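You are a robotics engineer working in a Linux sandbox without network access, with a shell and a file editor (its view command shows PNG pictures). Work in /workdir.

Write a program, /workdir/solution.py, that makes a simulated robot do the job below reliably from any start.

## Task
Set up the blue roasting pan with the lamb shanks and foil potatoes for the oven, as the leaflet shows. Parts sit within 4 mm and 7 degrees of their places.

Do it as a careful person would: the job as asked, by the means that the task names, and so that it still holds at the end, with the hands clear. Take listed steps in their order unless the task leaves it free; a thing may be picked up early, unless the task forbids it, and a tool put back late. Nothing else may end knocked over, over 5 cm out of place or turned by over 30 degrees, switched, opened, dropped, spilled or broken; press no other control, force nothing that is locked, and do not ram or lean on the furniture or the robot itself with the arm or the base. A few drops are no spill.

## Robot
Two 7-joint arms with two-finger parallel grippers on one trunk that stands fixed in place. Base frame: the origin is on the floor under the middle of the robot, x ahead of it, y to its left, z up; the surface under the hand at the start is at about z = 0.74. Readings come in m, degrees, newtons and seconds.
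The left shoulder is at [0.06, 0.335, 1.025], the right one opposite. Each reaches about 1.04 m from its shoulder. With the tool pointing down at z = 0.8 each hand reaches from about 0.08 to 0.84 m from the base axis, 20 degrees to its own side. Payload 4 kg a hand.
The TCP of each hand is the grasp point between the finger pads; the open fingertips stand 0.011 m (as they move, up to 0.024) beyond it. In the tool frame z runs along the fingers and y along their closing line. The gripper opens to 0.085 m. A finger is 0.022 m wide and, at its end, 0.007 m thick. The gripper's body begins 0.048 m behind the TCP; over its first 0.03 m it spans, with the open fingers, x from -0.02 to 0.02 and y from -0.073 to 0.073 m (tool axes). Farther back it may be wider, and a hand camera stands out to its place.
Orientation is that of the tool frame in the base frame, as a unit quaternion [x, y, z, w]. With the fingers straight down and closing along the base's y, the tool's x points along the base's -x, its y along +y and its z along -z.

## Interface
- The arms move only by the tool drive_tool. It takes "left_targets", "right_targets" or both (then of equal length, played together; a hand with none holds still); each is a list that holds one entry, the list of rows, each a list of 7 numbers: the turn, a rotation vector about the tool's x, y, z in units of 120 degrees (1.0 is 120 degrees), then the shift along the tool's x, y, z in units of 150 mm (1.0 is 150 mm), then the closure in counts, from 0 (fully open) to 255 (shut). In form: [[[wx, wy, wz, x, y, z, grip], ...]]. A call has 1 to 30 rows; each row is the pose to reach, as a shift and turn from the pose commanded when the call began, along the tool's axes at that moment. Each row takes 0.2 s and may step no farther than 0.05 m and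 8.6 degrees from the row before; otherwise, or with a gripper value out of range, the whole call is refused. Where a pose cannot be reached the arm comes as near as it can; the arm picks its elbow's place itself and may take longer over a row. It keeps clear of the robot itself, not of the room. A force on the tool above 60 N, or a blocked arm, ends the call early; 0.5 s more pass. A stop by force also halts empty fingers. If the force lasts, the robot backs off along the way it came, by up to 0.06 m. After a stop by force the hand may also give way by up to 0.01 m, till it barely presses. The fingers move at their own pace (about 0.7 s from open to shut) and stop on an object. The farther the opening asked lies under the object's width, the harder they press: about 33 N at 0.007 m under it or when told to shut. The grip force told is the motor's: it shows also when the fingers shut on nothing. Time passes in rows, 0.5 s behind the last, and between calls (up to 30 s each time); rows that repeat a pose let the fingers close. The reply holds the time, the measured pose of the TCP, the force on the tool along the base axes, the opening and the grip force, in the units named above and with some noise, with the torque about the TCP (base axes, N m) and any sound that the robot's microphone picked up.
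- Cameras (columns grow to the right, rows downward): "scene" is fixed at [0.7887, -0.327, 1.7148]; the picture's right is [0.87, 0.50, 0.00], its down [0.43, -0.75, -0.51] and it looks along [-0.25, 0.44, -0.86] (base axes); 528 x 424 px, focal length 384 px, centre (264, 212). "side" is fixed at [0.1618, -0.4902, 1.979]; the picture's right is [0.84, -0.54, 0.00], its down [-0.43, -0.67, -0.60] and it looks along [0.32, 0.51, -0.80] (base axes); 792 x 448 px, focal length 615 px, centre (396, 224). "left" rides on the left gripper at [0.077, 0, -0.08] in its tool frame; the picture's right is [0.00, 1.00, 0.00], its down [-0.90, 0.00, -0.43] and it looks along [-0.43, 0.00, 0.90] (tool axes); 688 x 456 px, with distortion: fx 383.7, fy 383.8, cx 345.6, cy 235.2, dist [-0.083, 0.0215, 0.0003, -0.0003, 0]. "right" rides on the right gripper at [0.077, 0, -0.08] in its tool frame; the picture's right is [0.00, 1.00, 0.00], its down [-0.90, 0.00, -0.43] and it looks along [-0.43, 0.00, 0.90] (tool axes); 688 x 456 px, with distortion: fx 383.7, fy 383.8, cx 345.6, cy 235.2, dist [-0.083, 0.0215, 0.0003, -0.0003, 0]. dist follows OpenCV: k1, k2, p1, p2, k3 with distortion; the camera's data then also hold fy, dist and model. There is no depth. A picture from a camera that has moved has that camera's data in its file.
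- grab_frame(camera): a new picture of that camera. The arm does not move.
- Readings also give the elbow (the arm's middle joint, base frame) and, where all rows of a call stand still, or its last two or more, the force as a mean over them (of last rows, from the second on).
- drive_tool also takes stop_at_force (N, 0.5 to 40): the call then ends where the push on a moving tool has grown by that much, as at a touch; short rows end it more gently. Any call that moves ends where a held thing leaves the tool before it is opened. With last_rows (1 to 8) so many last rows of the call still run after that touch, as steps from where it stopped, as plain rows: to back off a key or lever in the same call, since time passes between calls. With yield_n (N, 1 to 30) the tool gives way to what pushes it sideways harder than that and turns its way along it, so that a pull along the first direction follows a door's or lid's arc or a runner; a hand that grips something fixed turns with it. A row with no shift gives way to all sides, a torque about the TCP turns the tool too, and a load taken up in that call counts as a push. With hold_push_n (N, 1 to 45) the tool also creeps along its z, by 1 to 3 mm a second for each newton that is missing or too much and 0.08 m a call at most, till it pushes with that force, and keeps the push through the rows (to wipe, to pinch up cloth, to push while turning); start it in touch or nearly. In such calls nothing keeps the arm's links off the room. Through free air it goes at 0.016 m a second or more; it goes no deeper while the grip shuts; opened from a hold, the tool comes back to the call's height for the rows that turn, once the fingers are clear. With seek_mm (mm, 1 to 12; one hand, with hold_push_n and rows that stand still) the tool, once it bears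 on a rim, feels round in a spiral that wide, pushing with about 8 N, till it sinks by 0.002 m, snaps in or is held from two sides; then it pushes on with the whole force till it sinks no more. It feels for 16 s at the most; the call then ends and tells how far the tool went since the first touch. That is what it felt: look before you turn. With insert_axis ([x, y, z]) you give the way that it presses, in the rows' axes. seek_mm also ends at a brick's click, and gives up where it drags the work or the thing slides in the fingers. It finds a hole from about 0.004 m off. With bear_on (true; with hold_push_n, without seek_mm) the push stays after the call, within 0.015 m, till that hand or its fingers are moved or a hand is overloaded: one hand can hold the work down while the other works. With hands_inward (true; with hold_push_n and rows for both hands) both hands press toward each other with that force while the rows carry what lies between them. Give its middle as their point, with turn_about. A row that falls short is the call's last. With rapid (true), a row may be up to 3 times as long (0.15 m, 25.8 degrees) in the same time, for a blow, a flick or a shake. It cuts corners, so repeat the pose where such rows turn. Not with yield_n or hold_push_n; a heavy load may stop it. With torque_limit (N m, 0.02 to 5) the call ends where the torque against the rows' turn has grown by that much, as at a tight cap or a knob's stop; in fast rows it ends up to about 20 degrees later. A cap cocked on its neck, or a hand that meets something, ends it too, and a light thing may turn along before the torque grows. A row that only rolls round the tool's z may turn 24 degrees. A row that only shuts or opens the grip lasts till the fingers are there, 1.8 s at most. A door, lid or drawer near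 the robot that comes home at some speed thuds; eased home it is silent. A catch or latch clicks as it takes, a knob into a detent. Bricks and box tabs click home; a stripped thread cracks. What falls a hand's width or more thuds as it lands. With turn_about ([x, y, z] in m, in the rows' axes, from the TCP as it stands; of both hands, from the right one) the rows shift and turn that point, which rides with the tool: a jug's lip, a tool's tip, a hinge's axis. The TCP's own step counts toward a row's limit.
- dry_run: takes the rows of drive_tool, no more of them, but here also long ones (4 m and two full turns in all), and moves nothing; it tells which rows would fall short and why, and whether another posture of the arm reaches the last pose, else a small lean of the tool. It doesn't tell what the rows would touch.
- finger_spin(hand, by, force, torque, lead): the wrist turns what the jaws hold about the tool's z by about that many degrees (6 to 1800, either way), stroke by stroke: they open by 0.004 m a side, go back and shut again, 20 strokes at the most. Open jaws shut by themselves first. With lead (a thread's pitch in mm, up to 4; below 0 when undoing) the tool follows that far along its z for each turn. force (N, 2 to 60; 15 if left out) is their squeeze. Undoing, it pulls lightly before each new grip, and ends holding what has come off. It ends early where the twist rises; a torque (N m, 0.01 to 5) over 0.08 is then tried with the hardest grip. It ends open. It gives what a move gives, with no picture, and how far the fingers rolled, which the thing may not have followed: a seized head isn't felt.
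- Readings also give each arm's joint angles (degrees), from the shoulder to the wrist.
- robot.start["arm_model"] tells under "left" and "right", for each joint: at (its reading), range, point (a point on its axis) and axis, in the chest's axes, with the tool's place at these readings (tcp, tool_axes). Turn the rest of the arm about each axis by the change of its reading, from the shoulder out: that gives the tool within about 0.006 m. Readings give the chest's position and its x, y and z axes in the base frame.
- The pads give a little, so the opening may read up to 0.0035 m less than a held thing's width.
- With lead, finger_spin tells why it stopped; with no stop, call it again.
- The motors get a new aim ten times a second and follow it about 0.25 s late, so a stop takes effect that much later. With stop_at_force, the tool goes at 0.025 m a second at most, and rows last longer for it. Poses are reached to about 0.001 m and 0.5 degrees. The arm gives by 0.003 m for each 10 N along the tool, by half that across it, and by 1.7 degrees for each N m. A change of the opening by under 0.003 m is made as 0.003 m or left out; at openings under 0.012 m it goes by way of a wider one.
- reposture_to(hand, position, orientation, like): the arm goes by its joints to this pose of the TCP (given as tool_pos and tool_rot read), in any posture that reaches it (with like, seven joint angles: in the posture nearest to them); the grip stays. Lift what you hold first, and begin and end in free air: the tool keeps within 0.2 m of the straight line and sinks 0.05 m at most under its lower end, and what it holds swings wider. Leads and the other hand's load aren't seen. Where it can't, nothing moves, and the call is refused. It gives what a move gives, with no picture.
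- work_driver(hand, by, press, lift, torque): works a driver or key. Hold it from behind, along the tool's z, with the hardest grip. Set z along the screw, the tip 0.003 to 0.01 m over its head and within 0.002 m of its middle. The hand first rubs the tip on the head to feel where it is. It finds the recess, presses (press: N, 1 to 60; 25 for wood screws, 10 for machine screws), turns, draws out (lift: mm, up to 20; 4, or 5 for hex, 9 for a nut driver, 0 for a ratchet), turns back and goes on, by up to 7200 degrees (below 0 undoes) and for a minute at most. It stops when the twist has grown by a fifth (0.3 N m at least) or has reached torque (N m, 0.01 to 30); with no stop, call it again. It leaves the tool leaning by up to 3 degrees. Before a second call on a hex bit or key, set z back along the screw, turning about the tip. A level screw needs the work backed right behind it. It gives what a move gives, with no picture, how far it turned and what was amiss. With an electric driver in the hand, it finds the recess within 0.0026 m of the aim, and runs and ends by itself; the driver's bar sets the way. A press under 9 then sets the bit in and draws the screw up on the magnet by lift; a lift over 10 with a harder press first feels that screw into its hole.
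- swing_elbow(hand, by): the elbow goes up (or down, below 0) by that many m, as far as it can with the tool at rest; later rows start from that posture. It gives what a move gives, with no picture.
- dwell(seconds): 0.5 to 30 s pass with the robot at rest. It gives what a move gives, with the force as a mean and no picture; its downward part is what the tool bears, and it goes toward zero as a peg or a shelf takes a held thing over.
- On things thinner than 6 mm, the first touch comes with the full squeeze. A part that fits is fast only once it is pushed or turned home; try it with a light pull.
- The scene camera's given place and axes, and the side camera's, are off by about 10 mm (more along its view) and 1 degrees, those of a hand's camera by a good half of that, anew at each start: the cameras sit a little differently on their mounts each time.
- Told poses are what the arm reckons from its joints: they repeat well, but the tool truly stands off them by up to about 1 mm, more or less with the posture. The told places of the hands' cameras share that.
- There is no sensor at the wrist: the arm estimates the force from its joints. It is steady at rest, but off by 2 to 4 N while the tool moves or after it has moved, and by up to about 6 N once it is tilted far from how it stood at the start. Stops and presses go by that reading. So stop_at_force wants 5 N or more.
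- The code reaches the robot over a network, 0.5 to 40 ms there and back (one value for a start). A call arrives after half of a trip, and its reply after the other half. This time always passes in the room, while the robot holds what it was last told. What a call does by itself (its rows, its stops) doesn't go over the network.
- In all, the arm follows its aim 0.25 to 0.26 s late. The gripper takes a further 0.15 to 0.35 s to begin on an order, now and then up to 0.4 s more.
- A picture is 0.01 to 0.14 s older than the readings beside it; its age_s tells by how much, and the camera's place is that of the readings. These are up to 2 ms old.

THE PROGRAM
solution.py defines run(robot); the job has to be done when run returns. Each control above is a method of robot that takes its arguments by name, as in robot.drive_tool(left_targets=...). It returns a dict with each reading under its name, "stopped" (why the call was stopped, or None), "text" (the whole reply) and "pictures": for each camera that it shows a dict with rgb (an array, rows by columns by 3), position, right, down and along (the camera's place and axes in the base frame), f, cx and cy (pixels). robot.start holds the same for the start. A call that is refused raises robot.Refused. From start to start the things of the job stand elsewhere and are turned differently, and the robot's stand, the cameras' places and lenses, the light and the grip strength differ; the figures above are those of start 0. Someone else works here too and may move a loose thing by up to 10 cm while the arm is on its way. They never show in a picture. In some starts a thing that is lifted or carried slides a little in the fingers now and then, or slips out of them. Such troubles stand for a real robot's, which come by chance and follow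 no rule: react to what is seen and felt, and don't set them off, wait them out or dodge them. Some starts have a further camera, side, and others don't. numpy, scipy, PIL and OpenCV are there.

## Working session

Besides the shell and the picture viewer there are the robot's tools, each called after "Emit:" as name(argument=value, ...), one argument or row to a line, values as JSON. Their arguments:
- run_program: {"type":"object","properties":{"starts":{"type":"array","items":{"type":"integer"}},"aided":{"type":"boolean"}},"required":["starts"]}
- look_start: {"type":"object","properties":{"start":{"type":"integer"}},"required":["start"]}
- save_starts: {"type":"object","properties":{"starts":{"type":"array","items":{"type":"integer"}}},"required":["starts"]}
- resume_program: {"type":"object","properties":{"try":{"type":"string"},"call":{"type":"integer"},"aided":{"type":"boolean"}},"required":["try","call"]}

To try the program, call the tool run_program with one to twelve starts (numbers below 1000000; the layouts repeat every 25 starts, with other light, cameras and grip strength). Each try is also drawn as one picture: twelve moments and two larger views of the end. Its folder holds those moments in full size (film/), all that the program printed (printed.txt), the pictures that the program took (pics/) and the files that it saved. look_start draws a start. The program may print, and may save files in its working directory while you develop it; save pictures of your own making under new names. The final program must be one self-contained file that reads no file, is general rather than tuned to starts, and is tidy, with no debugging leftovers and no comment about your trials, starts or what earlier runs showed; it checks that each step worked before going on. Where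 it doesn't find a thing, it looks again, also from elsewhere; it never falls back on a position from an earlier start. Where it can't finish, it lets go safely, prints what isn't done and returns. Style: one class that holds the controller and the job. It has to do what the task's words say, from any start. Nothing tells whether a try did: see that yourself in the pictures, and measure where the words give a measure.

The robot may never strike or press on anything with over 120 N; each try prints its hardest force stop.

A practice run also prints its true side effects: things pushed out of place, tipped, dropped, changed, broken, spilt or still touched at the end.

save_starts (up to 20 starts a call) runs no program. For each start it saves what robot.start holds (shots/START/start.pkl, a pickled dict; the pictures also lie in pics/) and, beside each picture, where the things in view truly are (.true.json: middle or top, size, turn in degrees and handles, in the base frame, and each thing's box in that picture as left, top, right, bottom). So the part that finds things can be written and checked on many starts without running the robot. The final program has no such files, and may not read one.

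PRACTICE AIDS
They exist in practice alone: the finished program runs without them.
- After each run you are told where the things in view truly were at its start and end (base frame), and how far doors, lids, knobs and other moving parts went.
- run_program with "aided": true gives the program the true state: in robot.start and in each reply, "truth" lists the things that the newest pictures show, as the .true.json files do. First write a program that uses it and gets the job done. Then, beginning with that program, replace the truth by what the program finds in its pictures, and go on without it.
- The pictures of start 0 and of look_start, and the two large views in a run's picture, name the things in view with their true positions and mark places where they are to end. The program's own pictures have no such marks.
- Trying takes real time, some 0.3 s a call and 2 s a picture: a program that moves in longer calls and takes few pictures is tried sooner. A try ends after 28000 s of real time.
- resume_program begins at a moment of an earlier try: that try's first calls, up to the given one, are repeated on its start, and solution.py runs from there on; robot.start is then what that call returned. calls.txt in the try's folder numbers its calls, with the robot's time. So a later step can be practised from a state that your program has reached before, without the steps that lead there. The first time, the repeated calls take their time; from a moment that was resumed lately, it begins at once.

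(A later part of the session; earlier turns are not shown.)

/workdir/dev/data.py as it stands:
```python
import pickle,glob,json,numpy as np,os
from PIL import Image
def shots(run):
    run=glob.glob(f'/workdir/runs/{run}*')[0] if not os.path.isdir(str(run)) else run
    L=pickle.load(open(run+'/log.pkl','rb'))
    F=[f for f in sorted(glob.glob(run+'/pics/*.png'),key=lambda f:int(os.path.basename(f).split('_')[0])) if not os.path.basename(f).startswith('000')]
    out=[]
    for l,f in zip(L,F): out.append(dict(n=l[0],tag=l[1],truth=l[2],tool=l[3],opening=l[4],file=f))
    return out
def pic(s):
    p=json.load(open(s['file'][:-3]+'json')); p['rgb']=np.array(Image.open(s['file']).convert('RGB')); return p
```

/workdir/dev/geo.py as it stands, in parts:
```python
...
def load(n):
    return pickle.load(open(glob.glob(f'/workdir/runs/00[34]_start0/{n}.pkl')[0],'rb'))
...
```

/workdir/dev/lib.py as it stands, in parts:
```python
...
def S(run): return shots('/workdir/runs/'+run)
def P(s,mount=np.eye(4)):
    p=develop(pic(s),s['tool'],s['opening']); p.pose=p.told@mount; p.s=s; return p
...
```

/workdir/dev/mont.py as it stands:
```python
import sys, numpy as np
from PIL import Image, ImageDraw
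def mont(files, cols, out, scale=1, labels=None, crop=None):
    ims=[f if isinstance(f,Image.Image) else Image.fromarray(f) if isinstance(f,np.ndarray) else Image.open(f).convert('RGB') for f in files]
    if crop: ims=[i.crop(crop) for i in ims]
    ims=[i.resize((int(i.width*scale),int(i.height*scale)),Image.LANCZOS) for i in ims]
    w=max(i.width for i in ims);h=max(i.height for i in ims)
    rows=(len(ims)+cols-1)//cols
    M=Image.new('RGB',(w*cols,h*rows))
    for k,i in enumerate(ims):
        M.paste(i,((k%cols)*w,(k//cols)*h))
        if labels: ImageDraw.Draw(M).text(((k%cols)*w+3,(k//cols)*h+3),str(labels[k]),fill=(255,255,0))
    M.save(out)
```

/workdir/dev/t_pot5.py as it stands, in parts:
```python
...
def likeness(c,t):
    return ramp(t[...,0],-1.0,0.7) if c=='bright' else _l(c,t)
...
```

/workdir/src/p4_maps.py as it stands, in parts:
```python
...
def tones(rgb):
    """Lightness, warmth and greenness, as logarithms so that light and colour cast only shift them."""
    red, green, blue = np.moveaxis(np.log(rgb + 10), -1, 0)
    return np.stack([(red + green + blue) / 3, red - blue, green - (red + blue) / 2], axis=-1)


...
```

Emit:
run_program(
  starts=[0,1,9],
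  aided=true,
)

```text
start 0: the program ran to its end; ended at 511 s after 286 calls; force stops 0; side effects: none; picture: runs/010_start0/film.png
truly, at the start (base frame, m): pan divider middle [0.452, 0.362, 0.762], turned -118.0 degrees; bone rest middle [0.474, 0.587, 0.761], turned -55.0 degrees; potato rack middle [0.886, 0.007, 0.768], turned 72.0 degrees; lamb shank middle [0.714, 0.693, 0.779], turned 15.0 degrees; lamb shank middle [0.697, 0.565, 0.779], turned -2.0 degrees; foil-wrapped potato middle [0.457, 0.188, 0.764], turned -149.0 degrees; foil-wrapped potato middle [0.405, -0.036, 0.764], turned 85.0 degrees; foil-wrapped potato middle [0.699, 0.019, 0.764], turned -40.0 degrees; foil-wrapped potato middle [0.569, 0.072, 0.764], turned 139.0 degrees; red meat board middle [0.695, 0.611, 0.745], turned -89.0 degrees; blue roasting pan middle [0.68, 0.315, 0.766], turned -90.0 degrees; flame ring middle [0.58, -0.22, 0.746], turned -90.0 degrees; leaflet middle [0.935, 0.35, 0.873], turned -92.0 degrees
truly, at the end (base frame, m): pan divider middle [0.68, 0.315, 0.767], turned -90.0 degrees; bone rest middle [0.726, 0.392, 0.766], turned 90.0 degrees; potato rack middle [0.681, 0.238, 0.773], turned 90.0 degrees; lamb shank middle [0.679, 0.427, 0.774], turned -1.0 degrees; lamb shank middle [0.679, 0.359, 0.774], turned 0.0 degrees; foil-wrapped potato middle [0.73, 0.202, 0.774], turned -179.0 degrees; foil-wrapped potato middle [0.633, 0.272, 0.773], turned 178.0 degrees; foil-wrapped potato middle [0.73, 0.271, 0.773], turned 3.0 degrees; foil-wrapped potato middle [0.631, 0.204, 0.773], turned 178.0 degrees; gas jet middle [0.515, -0.37, 0.749], turned -90.0 degrees; blue roasting pan middle [0.68, 0.315, 0.766], turned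 -90.0 degrees; inner crown middle [0.513, -0.497, 0.748], turned -90.0 degrees; gas knob middle [0.513, -0.31, 0.752], turned -90.0 degrees; flame cap middle [0.508, -0.583, 0.747], turned -90.0 degrees
The pan is set up as the leaflet shows.

start 1: the program ran to its end; ended at 327 s after 175 calls; force stops 0; side effects: none; picture: runs/010_start1/film.png
truly, at the start (base frame, m): pan divider middle [0.575, 0.351, 0.762], turned -8.0 degrees; bone rest middle [0.543, 0.616, 0.761], turned -68.0 degrees; potato rack middle [0.895, -0.029, 0.768], turned 2.0 degrees; lamb shank middle [0.777, 0.646, 0.779], turned -19.0 degrees; lamb shank middle [0.437, 0.537, 0.769], turned 73.0 degrees; foil-wrapped potato middle [0.484, 0.335, 0.764], turned 138.0 degrees; foil-wrapped potato middle [0.397, 0.031, 0.764], turned -79.0 degrees; foil-wrapped potato middle [0.486, 0.22, 0.764], turned 79.0 degrees; foil-wrapped potato middle [0.646, 0.051, 0.764], turned 18.0 degrees; flame ring middle [0.63, -0.22, 0.746], turned -90.0 degrees; gas knob middle [0.563, -0.31, 0.752], turned -90.0 degrees; blue roasting pan middle [0.73, 0.315, 0.766], turned -90.0 degrees; spill dish middle [0.786, -0.213, 0.749], turned -90.0 degrees; gas jet middle [0.565, -0.37, 0.749], turned -90.0 degrees; red meat board middle [0.736, 0.596, 0.745], turned -90.0 degrees
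truly, at the end (base frame, m): pan divider middle [0.73, 0.315, 0.767], turned -90.0 degrees; bone rest middle [0.776, 0.391, 0.766], turned -90.0 degrees; potato rack middle [0.731, 0.238, 0.773], turned 90.0 degrees; lamb shank middle [0.732, 0.425, 0.774], turned 0.0 degrees; lamb shank middle [0.73, 0.358, 0.774], turned 1.0 degrees; foil-wrapped potato middle [0.778, 0.203, 0.773], turned 179.0 degrees; foil-wrapped potato middle [0.682, 0.271, 0.773], turned -3.0 degrees; foil-wrapped potato middle [0.682, 0.204, 0.773], turned -1.0 degrees; foil-wrapped potato middle [0.778, 0.27, 0.773], turned 1.0 degrees; gas jet middle [0.565, -0.37, 0.749], turned -90.0 degrees; blue roasting pan middle [0.73, 0.315, 0.766], turned -90.0 degrees; gas knob middle [0.563, -0.31, 0.752], turned -90.0 degrees
The pan is set up as the leaflet shows.

start 9: the program ran to its end; ended at 84 s after 40 calls; force stops 0; side effects: none; picture: runs/010_start9/film.png
truly, at the start (base frame, m): pan divider middle [0.455, 0.551, 0.762], turned -156.0 degrees; bone rest middle [0.454, 0.73, 0.761], turned 8.0 degrees; potato rack middle [0.882, 0.185, 0.768], turned -91.0 degrees; lamb shank middle [0.627, 0.856, 0.771], turned 178.0 degrees; lamb shank middle [0.694, 0.7, 0.779], turned -3.0 degrees; foil-wrapped potato middle [0.54, 0.229, 0.764], turned 97.0 degrees; foil-wrapped potato middle [0.479, 0.061, 0.764], turned 170.0 degrees; foil-wrapped potato middle [0.412, 0.383, 0.764], turned 37.0 degrees; foil-wrapped potato middle [0.613, 0.116, 0.764], turned 50.0 degrees; blue roasting pan middle [0.68, 0.465, 0.766], turned -90.0 degrees; flame ring middle [0.58, -0.07, 0.746], turned -90.0 degrees; red meat board middle [0.693, 0.746, 0.745],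 turned -90.0 degrees; gas knob middle [0.513, -0.16, 0.752], turned -90.0 degrees; gas jet middle [0.515, -0.22, 0.749], turned -90.0 degrees; spill dish middle [0.736, -0.063, 0.749], turned -90.0 degrees
truly, at the end (base frame, m): pan divider middle [0.492, 0.53, 0.745], turned -10.0 degrees; bone rest middle [0.454, 0.73, 0.761], turned 8.0 degrees; potato rack middle [0.882, 0.185, 0.768], turned -91.0 degrees; lamb shank middle [0.627, 0.856, 0.771], turned 178.0 degrees; lamb shank middle [0.694, 0.7, 0.779], turned -3.0 degrees; foil-wrapped potato middle [0.54, 0.229, 0.764], turned 97.0 degrees; foil-wrapped potato middle [0.479, 0.061, 0.764], turned 170.0 degrees; foil-wrapped potato middle [0.412, 0.383, 0.764], turned 37.0 degrees; foil-wrapped potato middle [0.613, 0.116, 0.764], turned 50.0 degrees; flame cap middle [0.508, -0.433, 0.747], turned -90.0 degrees; blue roasting pan middle [0.68, 0.465, 0.766], turned -90.0 degrees
Cannot go on: the divider will not go into its place
Not done: the divider is not in its place at (0, 0) mm from the pan's middle.
Not done: the rest is not in its place at (46, 76) mm from the pan's middle.
Not done: the rack is not in its place at (0, -77) mm from the pan's middle.
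Not done: the shank is not in its place at (0, 109) mm from the pan's middle.
Not done: the shank is not in its place at (0, 43) mm from the pan's middle.
Not done: the potato is not in its place at (48, -110) mm from the pan's middle.
Not done: the potato is not in its place at (-48, -110) mm from the pan's middle.
Not done: the potato is not in its place at (48, -44) mm from the pan's middle.
Not done: the potato is not in its place at (-48, -44) mm from the pan's middle.
```

```bash
cd /workdir && cut -c1-170 runs/010_start9/dev.txt | head -70
```

```text
 12 t=30 pan [679.8 464.9] 0.13 TRUE-off [ 0.2  0.1 21. ] -0 tilt 0 mount [-0.6 -3.3  7.9]
 20 t=42     see rack0 9 0.72 [ 202.6 -279.4   23.2] -0.6 m0.96 other 0.58 TRUE-off [-0.4 -0.5 -0.2] -0 tilt 0
 20 t=42     see shank1 9 0.72 [-54.  392.1  22.2] 178.7 m0.76 other 0.75 TRUE-off [-1.2  1.   3.8] -1 tilt 35
 20 t=42     see shank2 9 0.72 [ 14.3 235.6  30.7] -3.0 m0.75 other 0.34 TRUE-off [-0.  -0.6  3.3] 0 tilt 0
 20 t=42     see potato3 9 0.72 [ -66.2 -349.2   19. ] 49.9 m0.90 other 0.90 TRUE-off [-0.2  0.6  0. ] 0 tilt 0
 20 t=42     see potato4 9 0.72 [-200.5 -403.5   19. ] 167.0 m0.90 other 0.90 TRUE-off [0.2 0.5 0. ] 3 tilt 0
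 20 t=42     see potato5 9 0.72 [-266.6  -82.4   19. ] 33.6 m0.90 other 0.90 TRUE-off [-0.7  1.1  0. ] 3 tilt 0
 20 t=42     see potato6 9 0.72 [-138.5 -235.1   19. ] 96.0 m0.90 other 0.00 TRUE-off [-0.7  1.3  0. ] 1 tilt 0
 20 t=42     see rest7 9 0.72 [-226.7  265.1   15.5] 8.1 m0.87 other 0.51 TRUE-off [ 0.9 -0.2  0.5] -0 tilt 0
 20 t=42     see divider8 9 0.72 [-225.3   85.4   17.3] 114.4 m0.80 other 0.73 TRUE-off [ 0.4 -0.7 -0.3] -0 tilt 0
 20 t=42 top -0.46 0.406 [('rack', '[ 202.6 -279.4   23.2] -0.6'), ('shank', '[-54.  392.1  22.2] 178.7'), ('shank', '[ 14.3 235.6  30.7] -3.0'), ('potato', '[ -66.2 -349
 20 t=42 == seat divider (0, 0, 22) try 1 cpu 8
 22 t=53     see divider8 1 1.0 [-225.6   85.8   16.5] 114.4 m0.88 other 0.57 TRUE-off [-0.  -0.8  0.5] -0 tilt 0
 22 t=53 take divider8 c9 x0 w3 o20 r20 (0,0) -> [ 0.  0. 22.] 0.1
 24 t=57     take divider8 1 [-225.4   85.9   17. ] 114.4 m0.85 TRUE-off [-0.  -0.6  0. ] -0 tilt 0
 24 t=57     take divider8 2 [-225.5   85.8   16.6] 114.4 m0.85 TRUE-off [-0.1 -0.7  0.4] -0 tilt 0
 27 t=61   took 0.0029 TRUE-off [-0.6 -0.6  0.6] -0 tilt 0
      ! 29 heard: thud
      ! 29 stopped in row 8 (left hand): the held thing left the tool; the commanded pose is now the measured one
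 29 t=65   SLIPPED 0.0 [-122.8   47.5  116.5] 62.3 TRUE-off [-14.7  65.7 -98.4] 18 tilt 99
 33 t=70     see divider8 1 1.0 None m0.00 other 0.58 
 33 t=70     see divider8 1 0.72 [36.4 88.2 21.9] 90.2 m0.52 other 0.58 TRUE-off [-22.4 224.3 -21.9] -10 tilt 99
 35 t=73     see divider8 1 1.0 None m0.00 other 0.59 
 35 t=73     see divider8 1 0.72 [131.5 225.4  24.4] 87.1 T18 m0.59 other 0.49 TRUE-off [-176.3  310.8  -24.4] -7 tilt 99
 37 t=77     see divider8 1 1.0 [134.6 221.4  56.5] 90.9 T20 m0.62 other 0.66 TRUE-off [-151.2  324.8  -56.5] -11 tilt 99
 39 t=79     locate divider8 2 [134.3 221.   41.9] 91.3 T33 m0.45 TRUE-off [-148.4  325.6  -41.9] -11 tilt 99
 39 t=79 == seat divider (0, 0, 22) try 2 cpu 12
 39 t=79 MAKE-WAY divider8
 39 t=79 == seat divider (0, 0, 22) try 3 cpu 12
 39 t=79 MAKE-WAY divider8
 39 t=79 == seat divider (0, 0, 22) try 4 cpu 12
 39 t=79 MAKE-WAY divider8
 39 t=79 == seat divider (0, 0, 22) try 5 cpu 12
 39 t=79 MAKE-WAY divider8
 39 t=79 == seat divider (0, 0, 22) try 6 cpu 12
 39 t=79 MAKE-WAY divider8
 39 t=79 == seat divider (0, 0, 22) try 7 cpu 13
 39 t=79 MAKE-WAY divider8
 39 t=79 == seat divider (0, 0, 22) try 8 cpu 13
 39 t=79 MAKE-WAY divider8
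 39 t=79 == seat divider (0, 0, 22) try 9 cpu 13
 39 t=79 MAKE-WAY divider8
 39 t=79 == seat divider (0, 0, 22) try 10 cpu 13
 39 t=79 MAKE-WAY divider8
 39 t=79 == seat divider (0, 0, 22) try 11 cpu 13
END t 84.2 calls 40 pics 15 open 9 tries [11, 0, 0, 0, 0, 0, 0, 0, 0]
```

```bash
cd /workdir && cut -c1-150 runs/010_start0/dev.txt | grep -v "  see \|refresh" 
```

```text
 12 t=30 pan [679.6 315.3] 0.2 TRUE-off [ 0.4 -0.3 21. ] -0 tilt 0 mount [-5.7 -4.4 -4.3]
 20 t=41 top -0.462 0.406 [('rack', '[ 205.9 -307.2   23.7] 162.6'), ('shank', '[ 16.8 250.7  33.1] -1.5'), ('shank', '[ 33.6 379.6  30.5] 15.2'), ('p
 20 t=41 == seat divider (0, 0, 22) try 1 cpu 8
 22 t=52 take divider8 c5 x0 w3 o20 r20 (0,0) -> [ 0.  0. 22.] -179.8
 24 t=55     take divider8 1 [-228.1   47.1   16.7] 152.5 m0.84 TRUE-off [-0.6  0.1  0.3] -0 tilt 0
 24 t=55     take divider8 2 [-228.3   47.2   16.4] 152.5 m0.85 TRUE-off [-0.9  0.1  0.6] -0 tilt 0
 27 t=60   took 0.0029 TRUE-off [ 0.2  0.3 -0.1] -0 tilt 0
 29 t=64   carried 0.0029 [ -0.4   0.2 114.3] 0.1 TRUE-off [ 0.2  0.5 -3.2] -0 tilt 0
      ! 32 the left tool went since the first touch: [-0.0015, 0.0001, -0.0009]
 32 t=85   lowered [-0.6 -0.1  2. ] [-3.8, -3.2, 9.3] 0.0032 TRUE-off [-0.4  0.3  0. ] -0 tilt 0
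 36 t=90 SEATED divider8 (0, 0, 22) [-0.3  0.4 -0.7] TRUE-off [ 0.4 -0.3  0. ] -0 tilt 0
 36 t=90 == seat rest (46, 76, 21) try 1 cpu 9
 38 t=93 take rest7 c13 x0 w4 o20 r20 (0,0) -> [45.7 76.2 21. ] -89.8
 40 t=97     take rest7 1 [-205.2  271.2   16.7] 125.6 m0.82 TRUE-off [ 0.7  0.  -0.7] -1 tilt 0
 40 t=97     take rest7 2 [-205.5  271.4   16.2] 125.5 m0.83 TRUE-off [ 0.3 -0.1 -0.2] -1 tilt 0
 43 t=101   took 0.0038 TRUE-off [0.7 0.2 0.2] -0 tilt 0
 45 t=108   carried 0.0038 [ 45.5  75.7 120.4] 89.8 TRUE-off [1.  0.  0.7] 0 tilt 0
 47 t=112   lowered [ 0.5 -0.1 -0.3] [-0.5, -0.6, 0.6] 0.0038 TRUE-off [0.4 0.6 0. ] -0 tilt 0
 51 t=119 SEATED rest7 (46, 76, 21) [-0.  -0.5  1.1] TRUE-off [-0.4 -0.6  0. ] -0 tilt 0
 51 t=119 == seat rack (0, -77, 28) try 1 cpu 10
 53 t=122 take rack0 c16 x0 w18 o40 r40 (35,0) -> [  0.3 -77.   28. ] -179.8
 55 t=124     take rack0 1 [ 206.  -307.1   23.2] 162.5 m0.94 TRUE-off [-0.7  1.1 -0.2] -0 tilt 0
 55 t=124     take rack0 2 [ 206.  -307.2   23.2] 162.6 m0.95 TRUE-off [-0.7  0.9 -0.2] -1 tilt 0
 58 t=128   took 0.0176 TRUE-off [-0.   0.1 -0. ] -1 tilt 0
 60 t=134   carried 0.0176 [ -6.2 -76.3 133. ] 0.0 TRUE-off [-0.5  0.  -0.1] -0 tilt 1
 62 t=139   lowered [0.7 0.3 0. ] [1.9, -1.0, 0.2] 0.0176 TRUE-off [-1.1  0.3  0. ] -0 tilt 0
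 66 t=143 SEATED rack0 (0, -77, 28) [0.4 0.3 0.1] TRUE-off [ 1.1 -0.3  0. ] -0 tilt 0
 66 t=143 == seat shank (0, 109, 29) try 1 cpu 11
 68 t=148 take shank2 c67 x-14 w55 o72 r60 (10,29) -> [ -0.4 109.   29. ] 0.2
 70 t=151     take shank2 1 [ 34.4 377.5  35.3] 15.2 m0.67 TRUE-off [ 0.   0.2 -1.3] -0 tilt 0
 70 t=151     take shank2 2 [ 34.3 378.2  34.1] 15.5 m0.67 TRUE-off [-0.1 -0.5 -0.1] -1 tilt 0
 73 t=156   took 0.0541 TRUE-off [ 0.6  1.1 -1.4] 1 tilt 0
 75 t=160   carried 0.0541 [-17.2 101.6 116.4] -4.7 TRUE-off [-0.1  1.2 -1.8] 1 tilt 1
      ! 77 stopped in row 6 (left hand): the force on the tool changed by as much as was asked; the commanded pose now lies on the row's line, as far 
 78 t=166   lowered [1.4 0.1 5.3] [1.8, -0.2, 7.3] 0.0541 TRUE-off [1.8 3.7 0. ] -0 tilt 0
 82 t=172 == seat shank (0, 109, 29) try 2 cpu 13
 82 t=172 take shank2 c93 x-4 w52 o56 r70 (0,30) -> [ -0.4 109.   29. ] 0.2
 84 t=176     take shank2 1 [ -0.5 112.5  29.2] 0.2 m0.75 TRUE-off [ 0.9 -0.7 -0.2] -0 tilt 0
 84 t=176     take shank2 2 [ -0.3 112.4  29.3] 0.1 m0.76 TRUE-off [ 0.6 -0.7 -0.3] -0 tilt 0
 87 t=181   took 0.0515 TRUE-off [0.3 0.4 0. ] -0 tilt 0
 89 t=184   carried 0.0515 [ -4.1 100.  118.6] -0.0 TRUE-off [-0.4  0.5 -0.3] 0 tilt 1
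 91 t=189   lowered [ 0.2  0.3 -0. ] [1.4, -1.5, 2.2] 0.0515 TRUE-off [-0.2  0.7 -1. ] -0 tilt 1
 95 t=194 SEATED shank2 (0, 109, 29) [-0.2  1.3 -1.4] TRUE-off [-0.2  0.7  0. ] -0 tilt 0
 95 t=194 == seat shank (0, 43, 29) try 1 cpu 14
 97 t=195 take shank1 c73 x-4 w52 o70 r56 (0,0) -> [-0.2 43.  29. ] 0.2
 99 t=200     take shank1 1 [ 18.2 250.7  36.4] -1.5 m0.76 TRUE-off [-0.8 -1.  -2.4] -0 tilt 0
 99 t=200     take shank1 2 [ 16.7 250.4  34.2] -1.5 m0.68 TRUE-off [ 0.7 -0.7 -0.2] -1 tilt 0
102 t=205   took 0.0515 TRUE-off [ 0.2  0.3 -0.8] -1 tilt 0
104 t=209   carried 0.0515 [ -4.6  43.3 120.6] 0.1 TRUE-off [ 0.1 -0.5 -1.1] -0 tilt 1
106 t=213   lowered [-0.1  0.4  0.9] [-1.2, -1.3, 4.8] 0.0515 TRUE-off [0.5 0.7 0. ] -0 tilt 0
110 t=218 SEATED shank1 (0, 43, 29) [-0.9  0.8 -2. ] TRUE-off [-0.5  0.7  0. ] -0 tilt 0
110 t=218 == seat shank (0, 109, 29) try 3 cpu 17
112 t=220 SEATED shank2 (0, 109, 29) [-0.7  3.2 -1.7] TRUE-off [-0.2  2.7  0. ] -1 tilt 0
112 t=220 == seat potato (48, -110, 28) try 1 cpu 17
114 t=224 take potato5 c70 x0 w51 o68 r55 (0,-20) -> [  48.4 -109.8   28. ] 0.2
116 t=228     take potato5 1 [-223.4 -126.9   19. ] 35.9 m0.90 TRUE-off [ 0.4 -0.7  0. ] -5 tilt 0
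116 t=228     take potato5 2 [-222.9 -126.6   19. ] 31.5 m0.90 TRUE-off [-0.2 -0.7  0. ] -1 tilt 0
119 t=233   took 0.0493 TRUE-off [ 0.2 -1.5 -0.5] -2 tilt 0
      ! 120 stopped in row 4 (left hand): the held thing left the tool; the commanded pose is now the measured one
120 t=234   SLIPPED 0.0346 [-226.7 -121.9  114.4] 31.7 TRUE-off [ -8.8 -25.9 -77.7] -17 tilt 44
124 t=240 == seat potato (48, -110, 28) try 2 cpu 20
124 t=240 take potato5 c69 x0 w51 o68 r55 (0,-20) -> [  48.4 -109.8   28. ] 0.2
126 t=245     take potato5 1 [-218.8 -154.5   19. ] 18.8 m0.90 TRUE-off [ 2.1 -0.5  1. ] -3 tilt 47
126 t=245     take potato5 2 [-216.7 -152.9   19. ] 14.9 m0.90 TRUE-off [-0.3 -1.4  1. ] 1 tilt 47
129 t=250   took 0.0483 TRUE-off [-1.3 -1.   0.8] -4 tilt 46
131 t=254   carried 0.048 [  48.6 -105.4  114.1] 0.2 TRUE-off [-1.2  0.8  6.5] -3 tilt 47
133 t=259   lowered [-0.1 -0.3 -1. ] [0.0, -1.7, 0.4] 0.048 TRUE-off [-1.   0.6  5. ] -3 tilt 47
137 t=264 == seat potato (48, -110, 28) try 3 cpu 23
137 t=264 take potato5 c137 x0 w79 o85 r85 (-10,0) -> [  48.4 -109.8   28. ] 0.2
139 t=268     take potato5 1 [  46.8 -110.4   26.7] -6.5 m0.57 TRUE-off [-1.  -4.   2.3] 3 tilt 56
139 t=268     take potato5 2 [  45.4 -112.6   29.4] -4.6 m0.56 TRUE-off [ 0.1 -1.7 -0.4] 1 tilt 56
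142 t=273   took 0.0794 TRUE-off [ 0.7 -1.8 -1.1] 1 tilt 56
144 t=276   carried 0.0794 [  47.1 -110.3  108.6] -89.7 TRUE-off [ 0.5 -1.  -0.7] 1 tilt 56
146 t=280   lowered [0.6 0.5 2.1] [-0.1, 0.9, 5.1] 0.0794 TRUE-off [ 1.  -0.4  1. ] 1 tilt 56
150 t=287 SEATED potato5 (48, -110, 28) [ 1.5  0.7 -0.5] TRUE-off [ 1.  -0.4  1. ] 1 tilt 56
150 t=287 == seat potato (-48, -110, 28) try 1 cpu 25
152 t=292 take potato4 c68 x0 w51 o68 r55 (0,-20) -> [ -47.6 -110.2   28. ] -179.8
154 t=296     take potato4 1 [-110.2 -241.7   19. ] 142.9 m0.90 TRUE-off [-0.6  1.6  0. ] -4 tilt 0
154 t=296     take potato4 2 [-110.2 -241.7   19. ] 139.1 m0.90 TRUE-off [-0.7  1.5  0. ] -0 tilt 0
157 t=300   took 0.0496 TRUE-off [-0.8  1.5  0.1] 0 tilt 0
159 t=305   carried 0.0496 [ -47.8 -104.6  115.3] 0.4 TRUE-off [-1.1  1.   0.3] -0 tilt 0
161 t=309   lowered [1.1 0.3 0.3] [-0.7, -1.0, 1.8] 0.0496 TRUE-off [-2.   0.1  0. ] -0 tilt 0
165 t=315 SEATED potato4 (-48, -110, 28) [ 1.8  0.3 -0.1] TRUE-off [ 2.  -0.1  0. ] -0 tilt 0
165 t=315 == seat potato (48, -44, 28) try 1 cpu 29
167 t=318 take potato3 c40 x0 w51 o68 r55 (0,0) -> [ 48.2 -43.8  28. ] -179.8
169 t=322     take potato3 1 [  20.1 -294.8   19. ] 140.2 m0.90 TRUE-off [-0.4  1.6  0. ] -0 tilt 0
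169 t=322     take potato3 2 [  19.2 -294.8   19. ] 139.7 m0.90 TRUE-off [-1.1  1.1  0. ] 0 tilt 0
172 t=326   took 0.0518 TRUE-off [-0.   0.2  0. ] 0 tilt 1
174 t=331   carried 0.0515 [ 48.6 -43.3 115.7] 0.1 TRUE-off [-2.8  0.   0.9] 4 tilt 3
176 t=335   lowered [-0.4 -0.3 -0.6] [-0.6, -0.7, 0.1] 0.0515 TRUE-off [-2.2  0.4  1. ] 4 tilt 3
180 t=340 SEATED potato3 (48, -44, 28) [ 2.3 -0.3  0. ] TRUE-off [ 2.2 -0.4  0. ] 3 tilt 0
180 t=340 == seat potato (-48, -44, 28) try 1 cpu 32
182 t=344 take potato6 c41 x0 w51 o68 r55 (0,0) -> [-47.8 -44.2  28. ] -179.8
184 t=349     take potato6 1 [-274.5 -349.6   19. ] 85.6 m0.90 TRUE-off [-1.7 -0.   0. ] -1 tilt 0
184 t=349     take potato6 2 [-274.9 -350.1   19. ] 85.9 m0.90 TRUE-off [-1.2 -0.4  0. ] -1 tilt 0
187 t=354   took 0.0515 TRUE-off [-1.2  0.1 -1.4] -2 tilt 2
189 t=359   carried 0.0499 [-48.  -43.1 114.4] -0.2 TRUE-off [-0.4  1.2 -2.8] -3 tilt 6
      ! 191 stopped in row 6 (left hand): the force on the tool changed by as much as was asked; the commanded pose now lies on the row's line, as far
192 t=365   lowered [ 0.4 -0.5  3.4] [-0.7, -1.3, 8.4] 0.0499 TRUE-off [-1.2  1.1  0. ] -2 tilt 6
196 t=370 SEATED potato6 (-48, -44, 28) [ 1.   1.8 -0.4] TRUE-off [1.2 0.9 0. ] -2 tilt 0
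200 t=374 == seat shank (0, 109, 29) try 4 cpu 35
202 t=375 SEATED shank2 (0, 109, 29) [-0.5  3.5 -1.6] TRUE-off [-0.2  2.7  0. ] -1 tilt 0
206 t=378 == seat shank (0, 109, 29) try 5 cpu 36
208 t=380 SEATED shank2 (0, 109, 29) [-0.4  3.4 -1.7] TRUE-off [-0.2  2.7  0. ] -1 tilt 0
208 t=380 == seat potato (48, -110, 28) try 4 cpu 36
210 t=383 MAKE-WAY potato5
212 t=387 SEATED potato3 (48, -44, 28) [ 2.5 -0.4 -0.4] TRUE-off [ 2.2 -0.4  0. ] 3 tilt 0
212 t=387 take potato3 c192 x0 w79 o85 r85 (10,0) -> [ -36. -260.   19.] -177.0
214 t=393     take potato3 1 [ 50.3 -43.3  30.2] 2.8 m0.26 TRUE-off [-0.  -1.  -2.2] 0 tilt 0
214 t=393   NOT-TAKEN 0.0851 TRUE-off [  9.4  -0.7 -53.3] 0 tilt 0
216 t=398 SEATED potato3 (48, -44, 28) [ 2.4 -0.7 -0.4] TRUE-off [ 2.2 -0.4  0. ] 3 tilt 0
216 t=398 == seat potato (48, -110, 28) try 5 cpu 41
218 t=400 MAKE-WAY potato5
220 t=403 SEATED potato3 (48, -44, 28) [ 2.3 -0.4 -0.3] TRUE-off [ 2.2 -0.4  0. ] 3 tilt 0
222 t=407 SEATED potato4 (-48, -110, 28) [ 1.5  0.8 -0.2] TRUE-off [ 2.  -0.1  0. ] -0 tilt 0
222 t=407 take potato4 c147 x0 w79 o85 r85 (5,0) -> [ -36. -260.   19.] 0.3
224 t=413     take potato4 1 [ -44.7 -109.8   30.8] 3.4 m0.46 TRUE-off [-1.  -0.4 -2.8] -3 tilt 0
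224 t=413     take potato4 2 [ -45.6 -109.2   29.7] 0.4 m0.51 TRUE-off [-0.1 -1.  -1.7] -0 tilt 0
227 t=418   took 0.0794 TRUE-off [-0.  -0.5 -2.1] -0 tilt 0
229 t=422   carried 0.0794 [ -35.2 -259.6  108.7] -89.6 TRUE-off [-0.5  0.3 -2.7] -0 tilt 0
231 t=427   lowered [ 0.2 -0.5  2. ] [-1.1, -0.2, 4.3] 0.0794 TRUE-off [-0.6 -0.3  0. ] -0 tilt 0
235 t=435 == seat potato (48, -110, 28) try 6 cpu 48
237 t=437 take potato5 c178 x0 w79 o85 r85 (-10,0) -> [  48.4 -109.8   28. ] 0.2
239 t=441     take potato5 1 [  52.  -103.4   27.4] -0.1 m0.37 TRUE-off [-1.6 -4.9  1.6] 2 tilt 47
239 t=441     take potato5 2 [  51.1 -105.6   29.8] 0.9 m0.44 TRUE-off [-0.8 -2.7 -0.8] 1 tilt 47
242 t=446   took 0.0774 TRUE-off [ 2.2 -2.5 -5.9] 0 tilt 46
244 t=448   carried 0.0774 [  46.9 -109.2  109.4] -89.8 TRUE-off [ 1.7 -2.1 -5.5] 1 tilt 46
      ! 246 stopped in row 5 (left hand): the force on the tool changed by as much as was asked; the commanded pose now lies on the row's line, as far
      ! 247 stopped in row 3 (left hand): the force on the tool changed by as much as was asked; the commanded pose now lies on the row's line, as far
247 t=455   lowered [ 0.6 -0.7  7.2] [-0.7, -1.9, 0.8] 0.0774 TRUE-off [ 2.  -3.4  1. ] 1 tilt 46
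251 t=462 SEATED potato5 (48, -110, 28) [ 2.  -2.4 -1.2] TRUE-off [ 2.  -3.4  1. ] 1 tilt 47
251 t=462 == seat potato (-48, -110, 28) try 2 cpu 50
253 t=464 take potato4 c148 x0 w79 o85 r85 (10,0) -> [ -47.6 -110.2   28. ] 0.2
255 t=471     take potato4 1 [ -36.  -258.7   19. ] -1.9 m0.90 TRUE-off [-0.6 -1.6  0. ] 2 tilt 0
255 t=471     take potato4 2 [ -35.9 -258.8   19. ] -0.6 m0.90 TRUE-off [-0.7 -1.4  0. ] 1 tilt 0
258 t=476   took 0.0787 TRUE-off [-1.  -1.9 -0.8] 0 tilt 0
260 t=479   carried 0.0771 [ -46.6 -110.2  108.8] -89.9 TRUE-off [-1.3 -1.1 -2.9] -1 tilt 4
      ! 262 stopped in row 5 (left hand): the force on the tool changed by as much as was asked; the commanded pose now lies on the row's line, as far
263 t=485   lowered [ 0.7 -0.4  4.4] [-1.1, -2.1, 10.1] 0.0771 TRUE-off [-1.  -1.1  1. ] -1 tilt 3
267 t=492 SEATED potato4 (-48, -110, 28) [-1.1 -0.5 -0.1] TRUE-off [-1.  -1.1  0. ] -2 tilt 0
271 t=496 == seat shank (0, 109, 29) try 6 cpu 54
273 t=498 SEATED shank2 (0, 109, 29) [-0.3  3.4 -1.8] TRUE-off [-0.2  2.7  0. ] -1 tilt 0
273 t=498 == seat potato (48, -110, 28) try 7 cpu 54
275 t=500 SEATED potato5 (48, -110, 28) [ 1.9 -2.7 -0.2] TRUE-off [ 2.  -3.4  1. ] 1 tilt 47
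279 t=503 == seat shank (0, 109, 29) try 7 cpu 55
281 t=505 SEATED shank2 (0, 109, 29) [-0.4  3.6 -1.6] TRUE-off [-0.2  2.7  0. ] -1 tilt 0
END t 510.9 calls 286 pics 73 open 0 tries [1, 1, 1, 7, 1, 7, 2, 1, 1]
```

View /workdir/runs/010_start9/film.png

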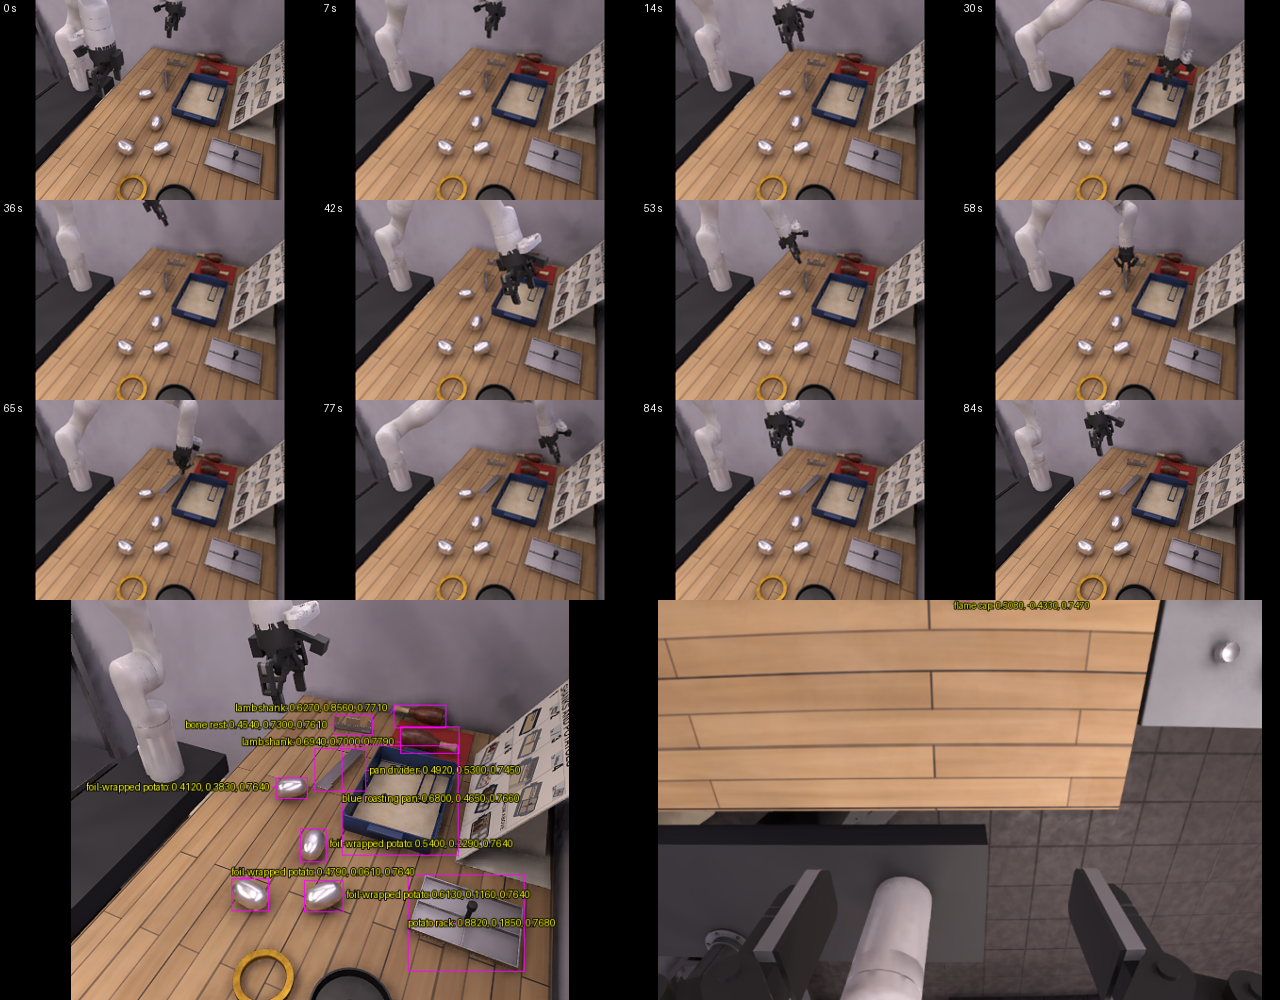

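```bash
cd /workdir && cut -c1-130 runs/010_start1/dev.txt | grep  "SEATED\|take [a-z0-9]* c\|SLIP\|lowered\|NOT\|END\|!" ; cat dev/lib.py dev/sub.py; ls runs/010_start9/pics | tail -12
```

```text
 22 t=53 take divider8 c12 x0 w3 o20 r20 (0,0) -> [ 0.  0. 22.] -0.1
 31 t=71   lowered [-0.1  0.1 -0. ] [-0.8, 1.0, -0.1] 0.0028 TRUE-off [0.1 0.3 0. ] 0 tilt 0
 35 t=76 SEATED divider8 (0, 0, 22) [-0.  -0.2 -0.4] TRUE-off [0.1 0.3 0. ] 0 tilt 0
 37 t=79 take rest7 c17 x0 w4 o20 r20 (10,0) -> [46.1 76.  21. ] 89.9
 46 t=96   lowered [-0.2  0.2  0.9] [-1.3, 0.5, 2.1] 0.004 TRUE-off [ 0.4 -0.  -0. ] 0 tilt 0
 50 t=103 SEATED rest7 (46, 76, 21) [0.2 0.  1.4] TRUE-off [ 0.4 -0.   0. ] 0 tilt 0
 52 t=106 take rack0 c21 x0 w18 o40 r40 (19,34) -> [ -0.1 -77.   28. ] 179.9
 62 t=126   lowered [0.5 0.2 0.2] [-0.5, 1.5, -1.0] 0.0176 TRUE-off [-1.2 -0.3  0. ] 0 tilt 0
 66 t=133 SEATED rack0 (0, -77, 28) [0.7 0.4 0.7] TRUE-off [1.2 0.3 0. ] 0 tilt 0
 68 t=137 take shank2 c52 x-14 w55 o72 r72 (0,30) -> [  0.1 109.   29. ] -0.1
 77 t=155   lowered [ 0.4  0.  -0.4] [0.1, -1.0, -2.9] 0.0536 TRUE-off [2.  0.3 0. ] 0 tilt 0
 81 t=160 SEATED shank2 (0, 109, 29) [ 1.6  0.2 -1.2] TRUE-off [2.  0.3 0. ] 0 tilt 0
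 83 t=163 take shank1 c61 x-4 w52 o70 r56 (0,0) -> [ 0. 43. 29.] -0.1
 92 t=182   lowered [ 0.3 -0.1 -0.8] [0.6, 2.6, -1.4] 0.0512 TRUE-off [0.1 0.3 0. ] 0 tilt 0
 96 t=186 SEATED shank1 (0, 43, 29) [-0.3  0.8 -1.9] TRUE-off [0.1 0.3 0. ] 1 tilt 0
 98 t=190 take potato5 c80 x0 w51 o68 r55 (0,-20) -> [  47.9 -110.    28. ] 179.9
107 t=209   lowered [ 0.4 -0.1  0.3] [-2.9, 4.1, 0.3] 0.0496 TRUE-off [0.8 1.6 0. ] 0 tilt 1
111 t=215 SEATED potato5 (48, -110, 28) [ 0.  -0.8 -2.4] TRUE-off [ 0.2 -0.6  0. ] -1 tilt 0
113 t=220 take potato4 c83 x0 w51 o68 r55 (0,-20) -> [ -48.1 -110.    28. ] -0.1
122 t=241   lowered [0.5 0.2 0.8] [-3.3, 2.3, 1.1] 0.0504 TRUE-off [ 0.2 -0.7  0. ] -1 tilt 1
126 t=247 SEATED potato4 (-48, -110, 28) [ 1.1 -0.6 -0.5] TRUE-off [ 0.2 -0.7  0. ] -1 tilt 0
128 t=250 take potato3 c47 x0 w51 o68 r55 (10,0) -> [ 48. -44.  28.] -0.1
      ! 137 stopped in row 4 (left hand): the force on the tool changed by as much as was asked; the commanded pose now lies on th
138 t=270   lowered [ 0.7 -0.   5.5] [-3.9, 1.4, 7.7] 0.0492 TRUE-off [0.1 1.4 1. ] -1 tilt 11
142 t=275 take potato3 c101 x0 w51 o55 r55 (10,0) -> [ 48. -44.  28.] -0.1
151 t=289   lowered [ 0.1 -0.7 -1.5] [-0.6, 1.2, -3.0] 0.052 TRUE-off [ 0.1 -0.6  0. ] 1 tilt 0
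155 t=293 SEATED potato3 (48, -44, 28) [ 0.1 -0.8 -1.6] TRUE-off [ 0.1 -0.6  0. ] 1 tilt 0
157 t=297 take potato6 c42 x0 w51 o68 r55 (0,0) -> [-48. -44.  28.] 179.9
166 t=315   lowered [ 0.2 -0.  -0.3] [-0.3, -0.5, -0.4] 0.0516 TRUE-off [-0.1  0.7  0. ] -3 tilt 1
170 t=320 SEATED potato6 (-48, -44, 28) [ 0.5  0.2 -0.5] TRUE-off [0.1 0.3 0. ] -3 tilt 0
END t 326.6 calls 175 pics 40 open 0 tries [1, 1, 1, 1, 1, 1, 1, 2, 1]
import sys,glob,pickle,time
sys.path.insert(0,'/workdir/dev')
for _f in sorted(glob.glob('/workdir/src/p[1-4]_*.py')): exec(compile(open(_f).read(),_f,'exec'))
from data import shots,pic
from mont import mont
np.set_printoptions(precision=2,suppress=True,linewidth=200)
RUNS=['007_start4']+['008_start%d'%i for i in (1,2,3,7,10,13,14,15,21,22)]
NAMES={'pan divider':('divider',90),'bone rest':('rest',0),'potato rack':('rack',90),'lamb shank':('shank',0),'foil-wrapped potato':('potato',0),'blue roasting pan':('pan',90)}
def S(run): return shots('/workdir/runs/'+run)
def P(s,mount=np.eye(4)):
    p=develop(pic(s),s['tool'],s['opening']); p.pose=p.told@mount; p.s=s; return p
def truths(s,kind): return [(frame(t['centre'],t['yaw']+NAMES[t['name']][1]),t) for t in s['truth'] if NAMES.get(t['name'],'x')[0]==kind]
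def overlay(p,T,pieces,solids=(),im=None,col=(0,255,0),sp=0.003,k=2):
    if im is None: im=cv2.resize(np.clip(pic(p.s)['rgb']*1.2,0,255).astype(np.uint8),None,fx=k,fy=k,interpolation=cv2.INTER_CUBIC)
    V=inverse(p.pose)@T
    for pc in pieces:
        pts,_=outline(pc,V,sp); pts=pts[~hidden(pts,inverse(V)[:3,3],solids)]
        for u in pixels(p,apply(V,pts)):
            if abs(u).max()<5000: cv2.circle(im,tuple(int(round(v)) for v in (u*k+(k-1)/2)),1,col,-1)
    return im
def sub(p,*pairs):
    p='/workdir/src/'+[f for f in __import__('os').listdir('/workdir/src') if f.startswith(p)][0] if '/' not in p else p
    s=open(p).read()
    for a,b in pairs:
        if isinstance(a,tuple):
            i=s.index(a[0]); j=s.index(a[1],i); s=s[:i]+b+s[j:]
        else:
            assert a in s,a
            s=s.replace(a,b)
    open(p,'w').write(s)
029_left.json
029_left.png
031_left.json
031_left.png
043_left.json
043_left.png
045_left.json
045_left.png
048_left.json
048_left.png
050_left.json
050_left.png
```

```bash
cd /workdir && cat dev/data.py dev/mont.py; ls runs/010_start9/pics | tr '\n' ' '; cat runs/010_start9/pics/029_left.json | head -c 900; head -5 runs/010_start9/calls.txt | cut -c1-200; cat dev/t_tilt.py | head -40
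```

```text
import pickle,glob,json,numpy as np,os
from PIL import Image
def shots(run):
    run=glob.glob(f'/workdir/runs/{run}*')[0] if not os.path.isdir(str(run)) else run
    L=pickle.load(open(run+'/log.pkl','rb'))
    F=[f for f in sorted(glob.glob(run+'/pics/*.png'),key=lambda f:int(os.path.basename(f).split('_')[0])) if not os.path.basename(f).startswith('000')]
    out=[]
    for l,f in zip(L,F): out.append(dict(n=l[0],tag=l[1],truth=l[2],tool=l[3],opening=l[4],file=f))
    return out
def pic(s):
    p=json.load(open(s['file'][:-3]+'json')); p['rgb']=np.array(Image.open(s['file']).convert('RGB')); return p
import sys, numpy as np
from PIL import Image, ImageDraw
def mont(files, cols, out, scale=1, labels=None, crop=None):
    ims=[f if isinstance(f,Image.Image) else Image.fromarray(f) if isinstance(f,np.ndarray) else Image.open(f).convert('RGB') for f in files]
    if crop: ims=[i.crop(crop) for i in ims]
    ims=[i.resize((int(i.width*scale),int(i.height*scale)),Image.LANCZOS) for i in ims]
    w=max(i.width for i in ims);h=max(i.height for i in ims)
    rows=(len(ims)+cols-1)//cols
    M=Image.new('RGB',(w*cols,h*rows))
    for k,i in enumerate(ims):
        M.paste(i,((k%cols)*w,(k//cols)*h))
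        if labels: ImageDraw.Draw(M).text(((k%cols)*w+3,(k//cols)*h+3),str(labels[k]),fill=(255,255,0))
    M.save(out)
000_left.json 000_left.png 000_right.json 000_right.png 000_scene.json 000_scene.png 000_side.json 000_side.png 006_left.json 006_left.png 008_left.json 008_left.png 011_left.json 011_left.png 013_left.json 013_left.png 016_left.json 016_left.png 018_left.json 018_left.png 021_left.json 021_left.png 023_left.json 023_left.png 026_left.json 026_left.png 029_left.json 029_left.png 031_left.json 031_left.png 043_left.json 043_left.png 045_left.json 045_left.png 048_left.json 048_left.png 050_left.json 050_left.png {"position": [0.4532, 0.549, 1.0016], "right": [0.4823, -0.876, 0.0032], "down": [-0.876, -0.4823, 0.0136], "along": [-0.0104, -0.0094, -0.9999], "f": 383.7, "cx": 345.6, "cy": 235.2, "fy": 383.8, "dist": [-0.083, 0.0215, 0.0003, -0.0003, 0], "model": "radial", "age_s": 0.024}1 6.6 s reposture_to
2 14.1 s reposture_to
3 15.0 s drive_tool
4 15.0 s grab_frame
5 17.7 s drive_tool
from lib import *
run='009_start0'; m,pan,wood=pickle.load(open(f'../runs/{run}/cal.pkl','rb')); sh=S(run); K=KINDS['rack']; ims=[]
pp=[P(s,m) for s in sh if 69<=s['n']<=75]
G=truths(pp[0].s,'rack')[0]; print(G[1])
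T0=frame(pan[:3,3]+[.1166,-.3029,.023],160.9)
for pics in [[p] for p in pp]+[[pp[0],pp[2]]]:
  for re in ((30,14,6),(40,24,12,6)):
    t0=time.time(); T=raised(T0,.012)
    r=fit_outline(pics,K.edges,K.solids,lambda u,p:inverse(p.pose)@nudged(T,u),[.008,.008,.014,4,10,10],re); T=nudged(T,r.unknowns)
    print(len(pics),re,(T-G[0])[:3,3]*1000,r.unknowns[3:],round(between(T[:3,2],np.array([0,0,1.])),1),round(r.match,2),round(time.time()-t0,2))
  ims.append(overlay(pics[0],T,K.edges,K.solids))
mont(ims[:4],2,'../view/a.png',.6)
```

```bash
cd /workdir/dev && cat > t_col.py <<'E'
from lib import *
ims=[]
for run,n in (('010_start9',33),('010_start0',36),('010_start0',66),('010_start1',50)):
    m,pan,wood=pickle.load(open(f'../runs/{run}/cal.pkl','rb'))
    s=[s for s in S(run) if s['n']==n][0]; p=P(s,m)
    g=likeness('grey',tones(p.rgb)-wood)
    ims+= [pic(s)['rgb'],(np.dstack([g]*3)*255).astype(np.uint8)]
mont(ims,4,'../view/a.png',.55)
E
python3 t_col.py
```

```text
(no output)
```

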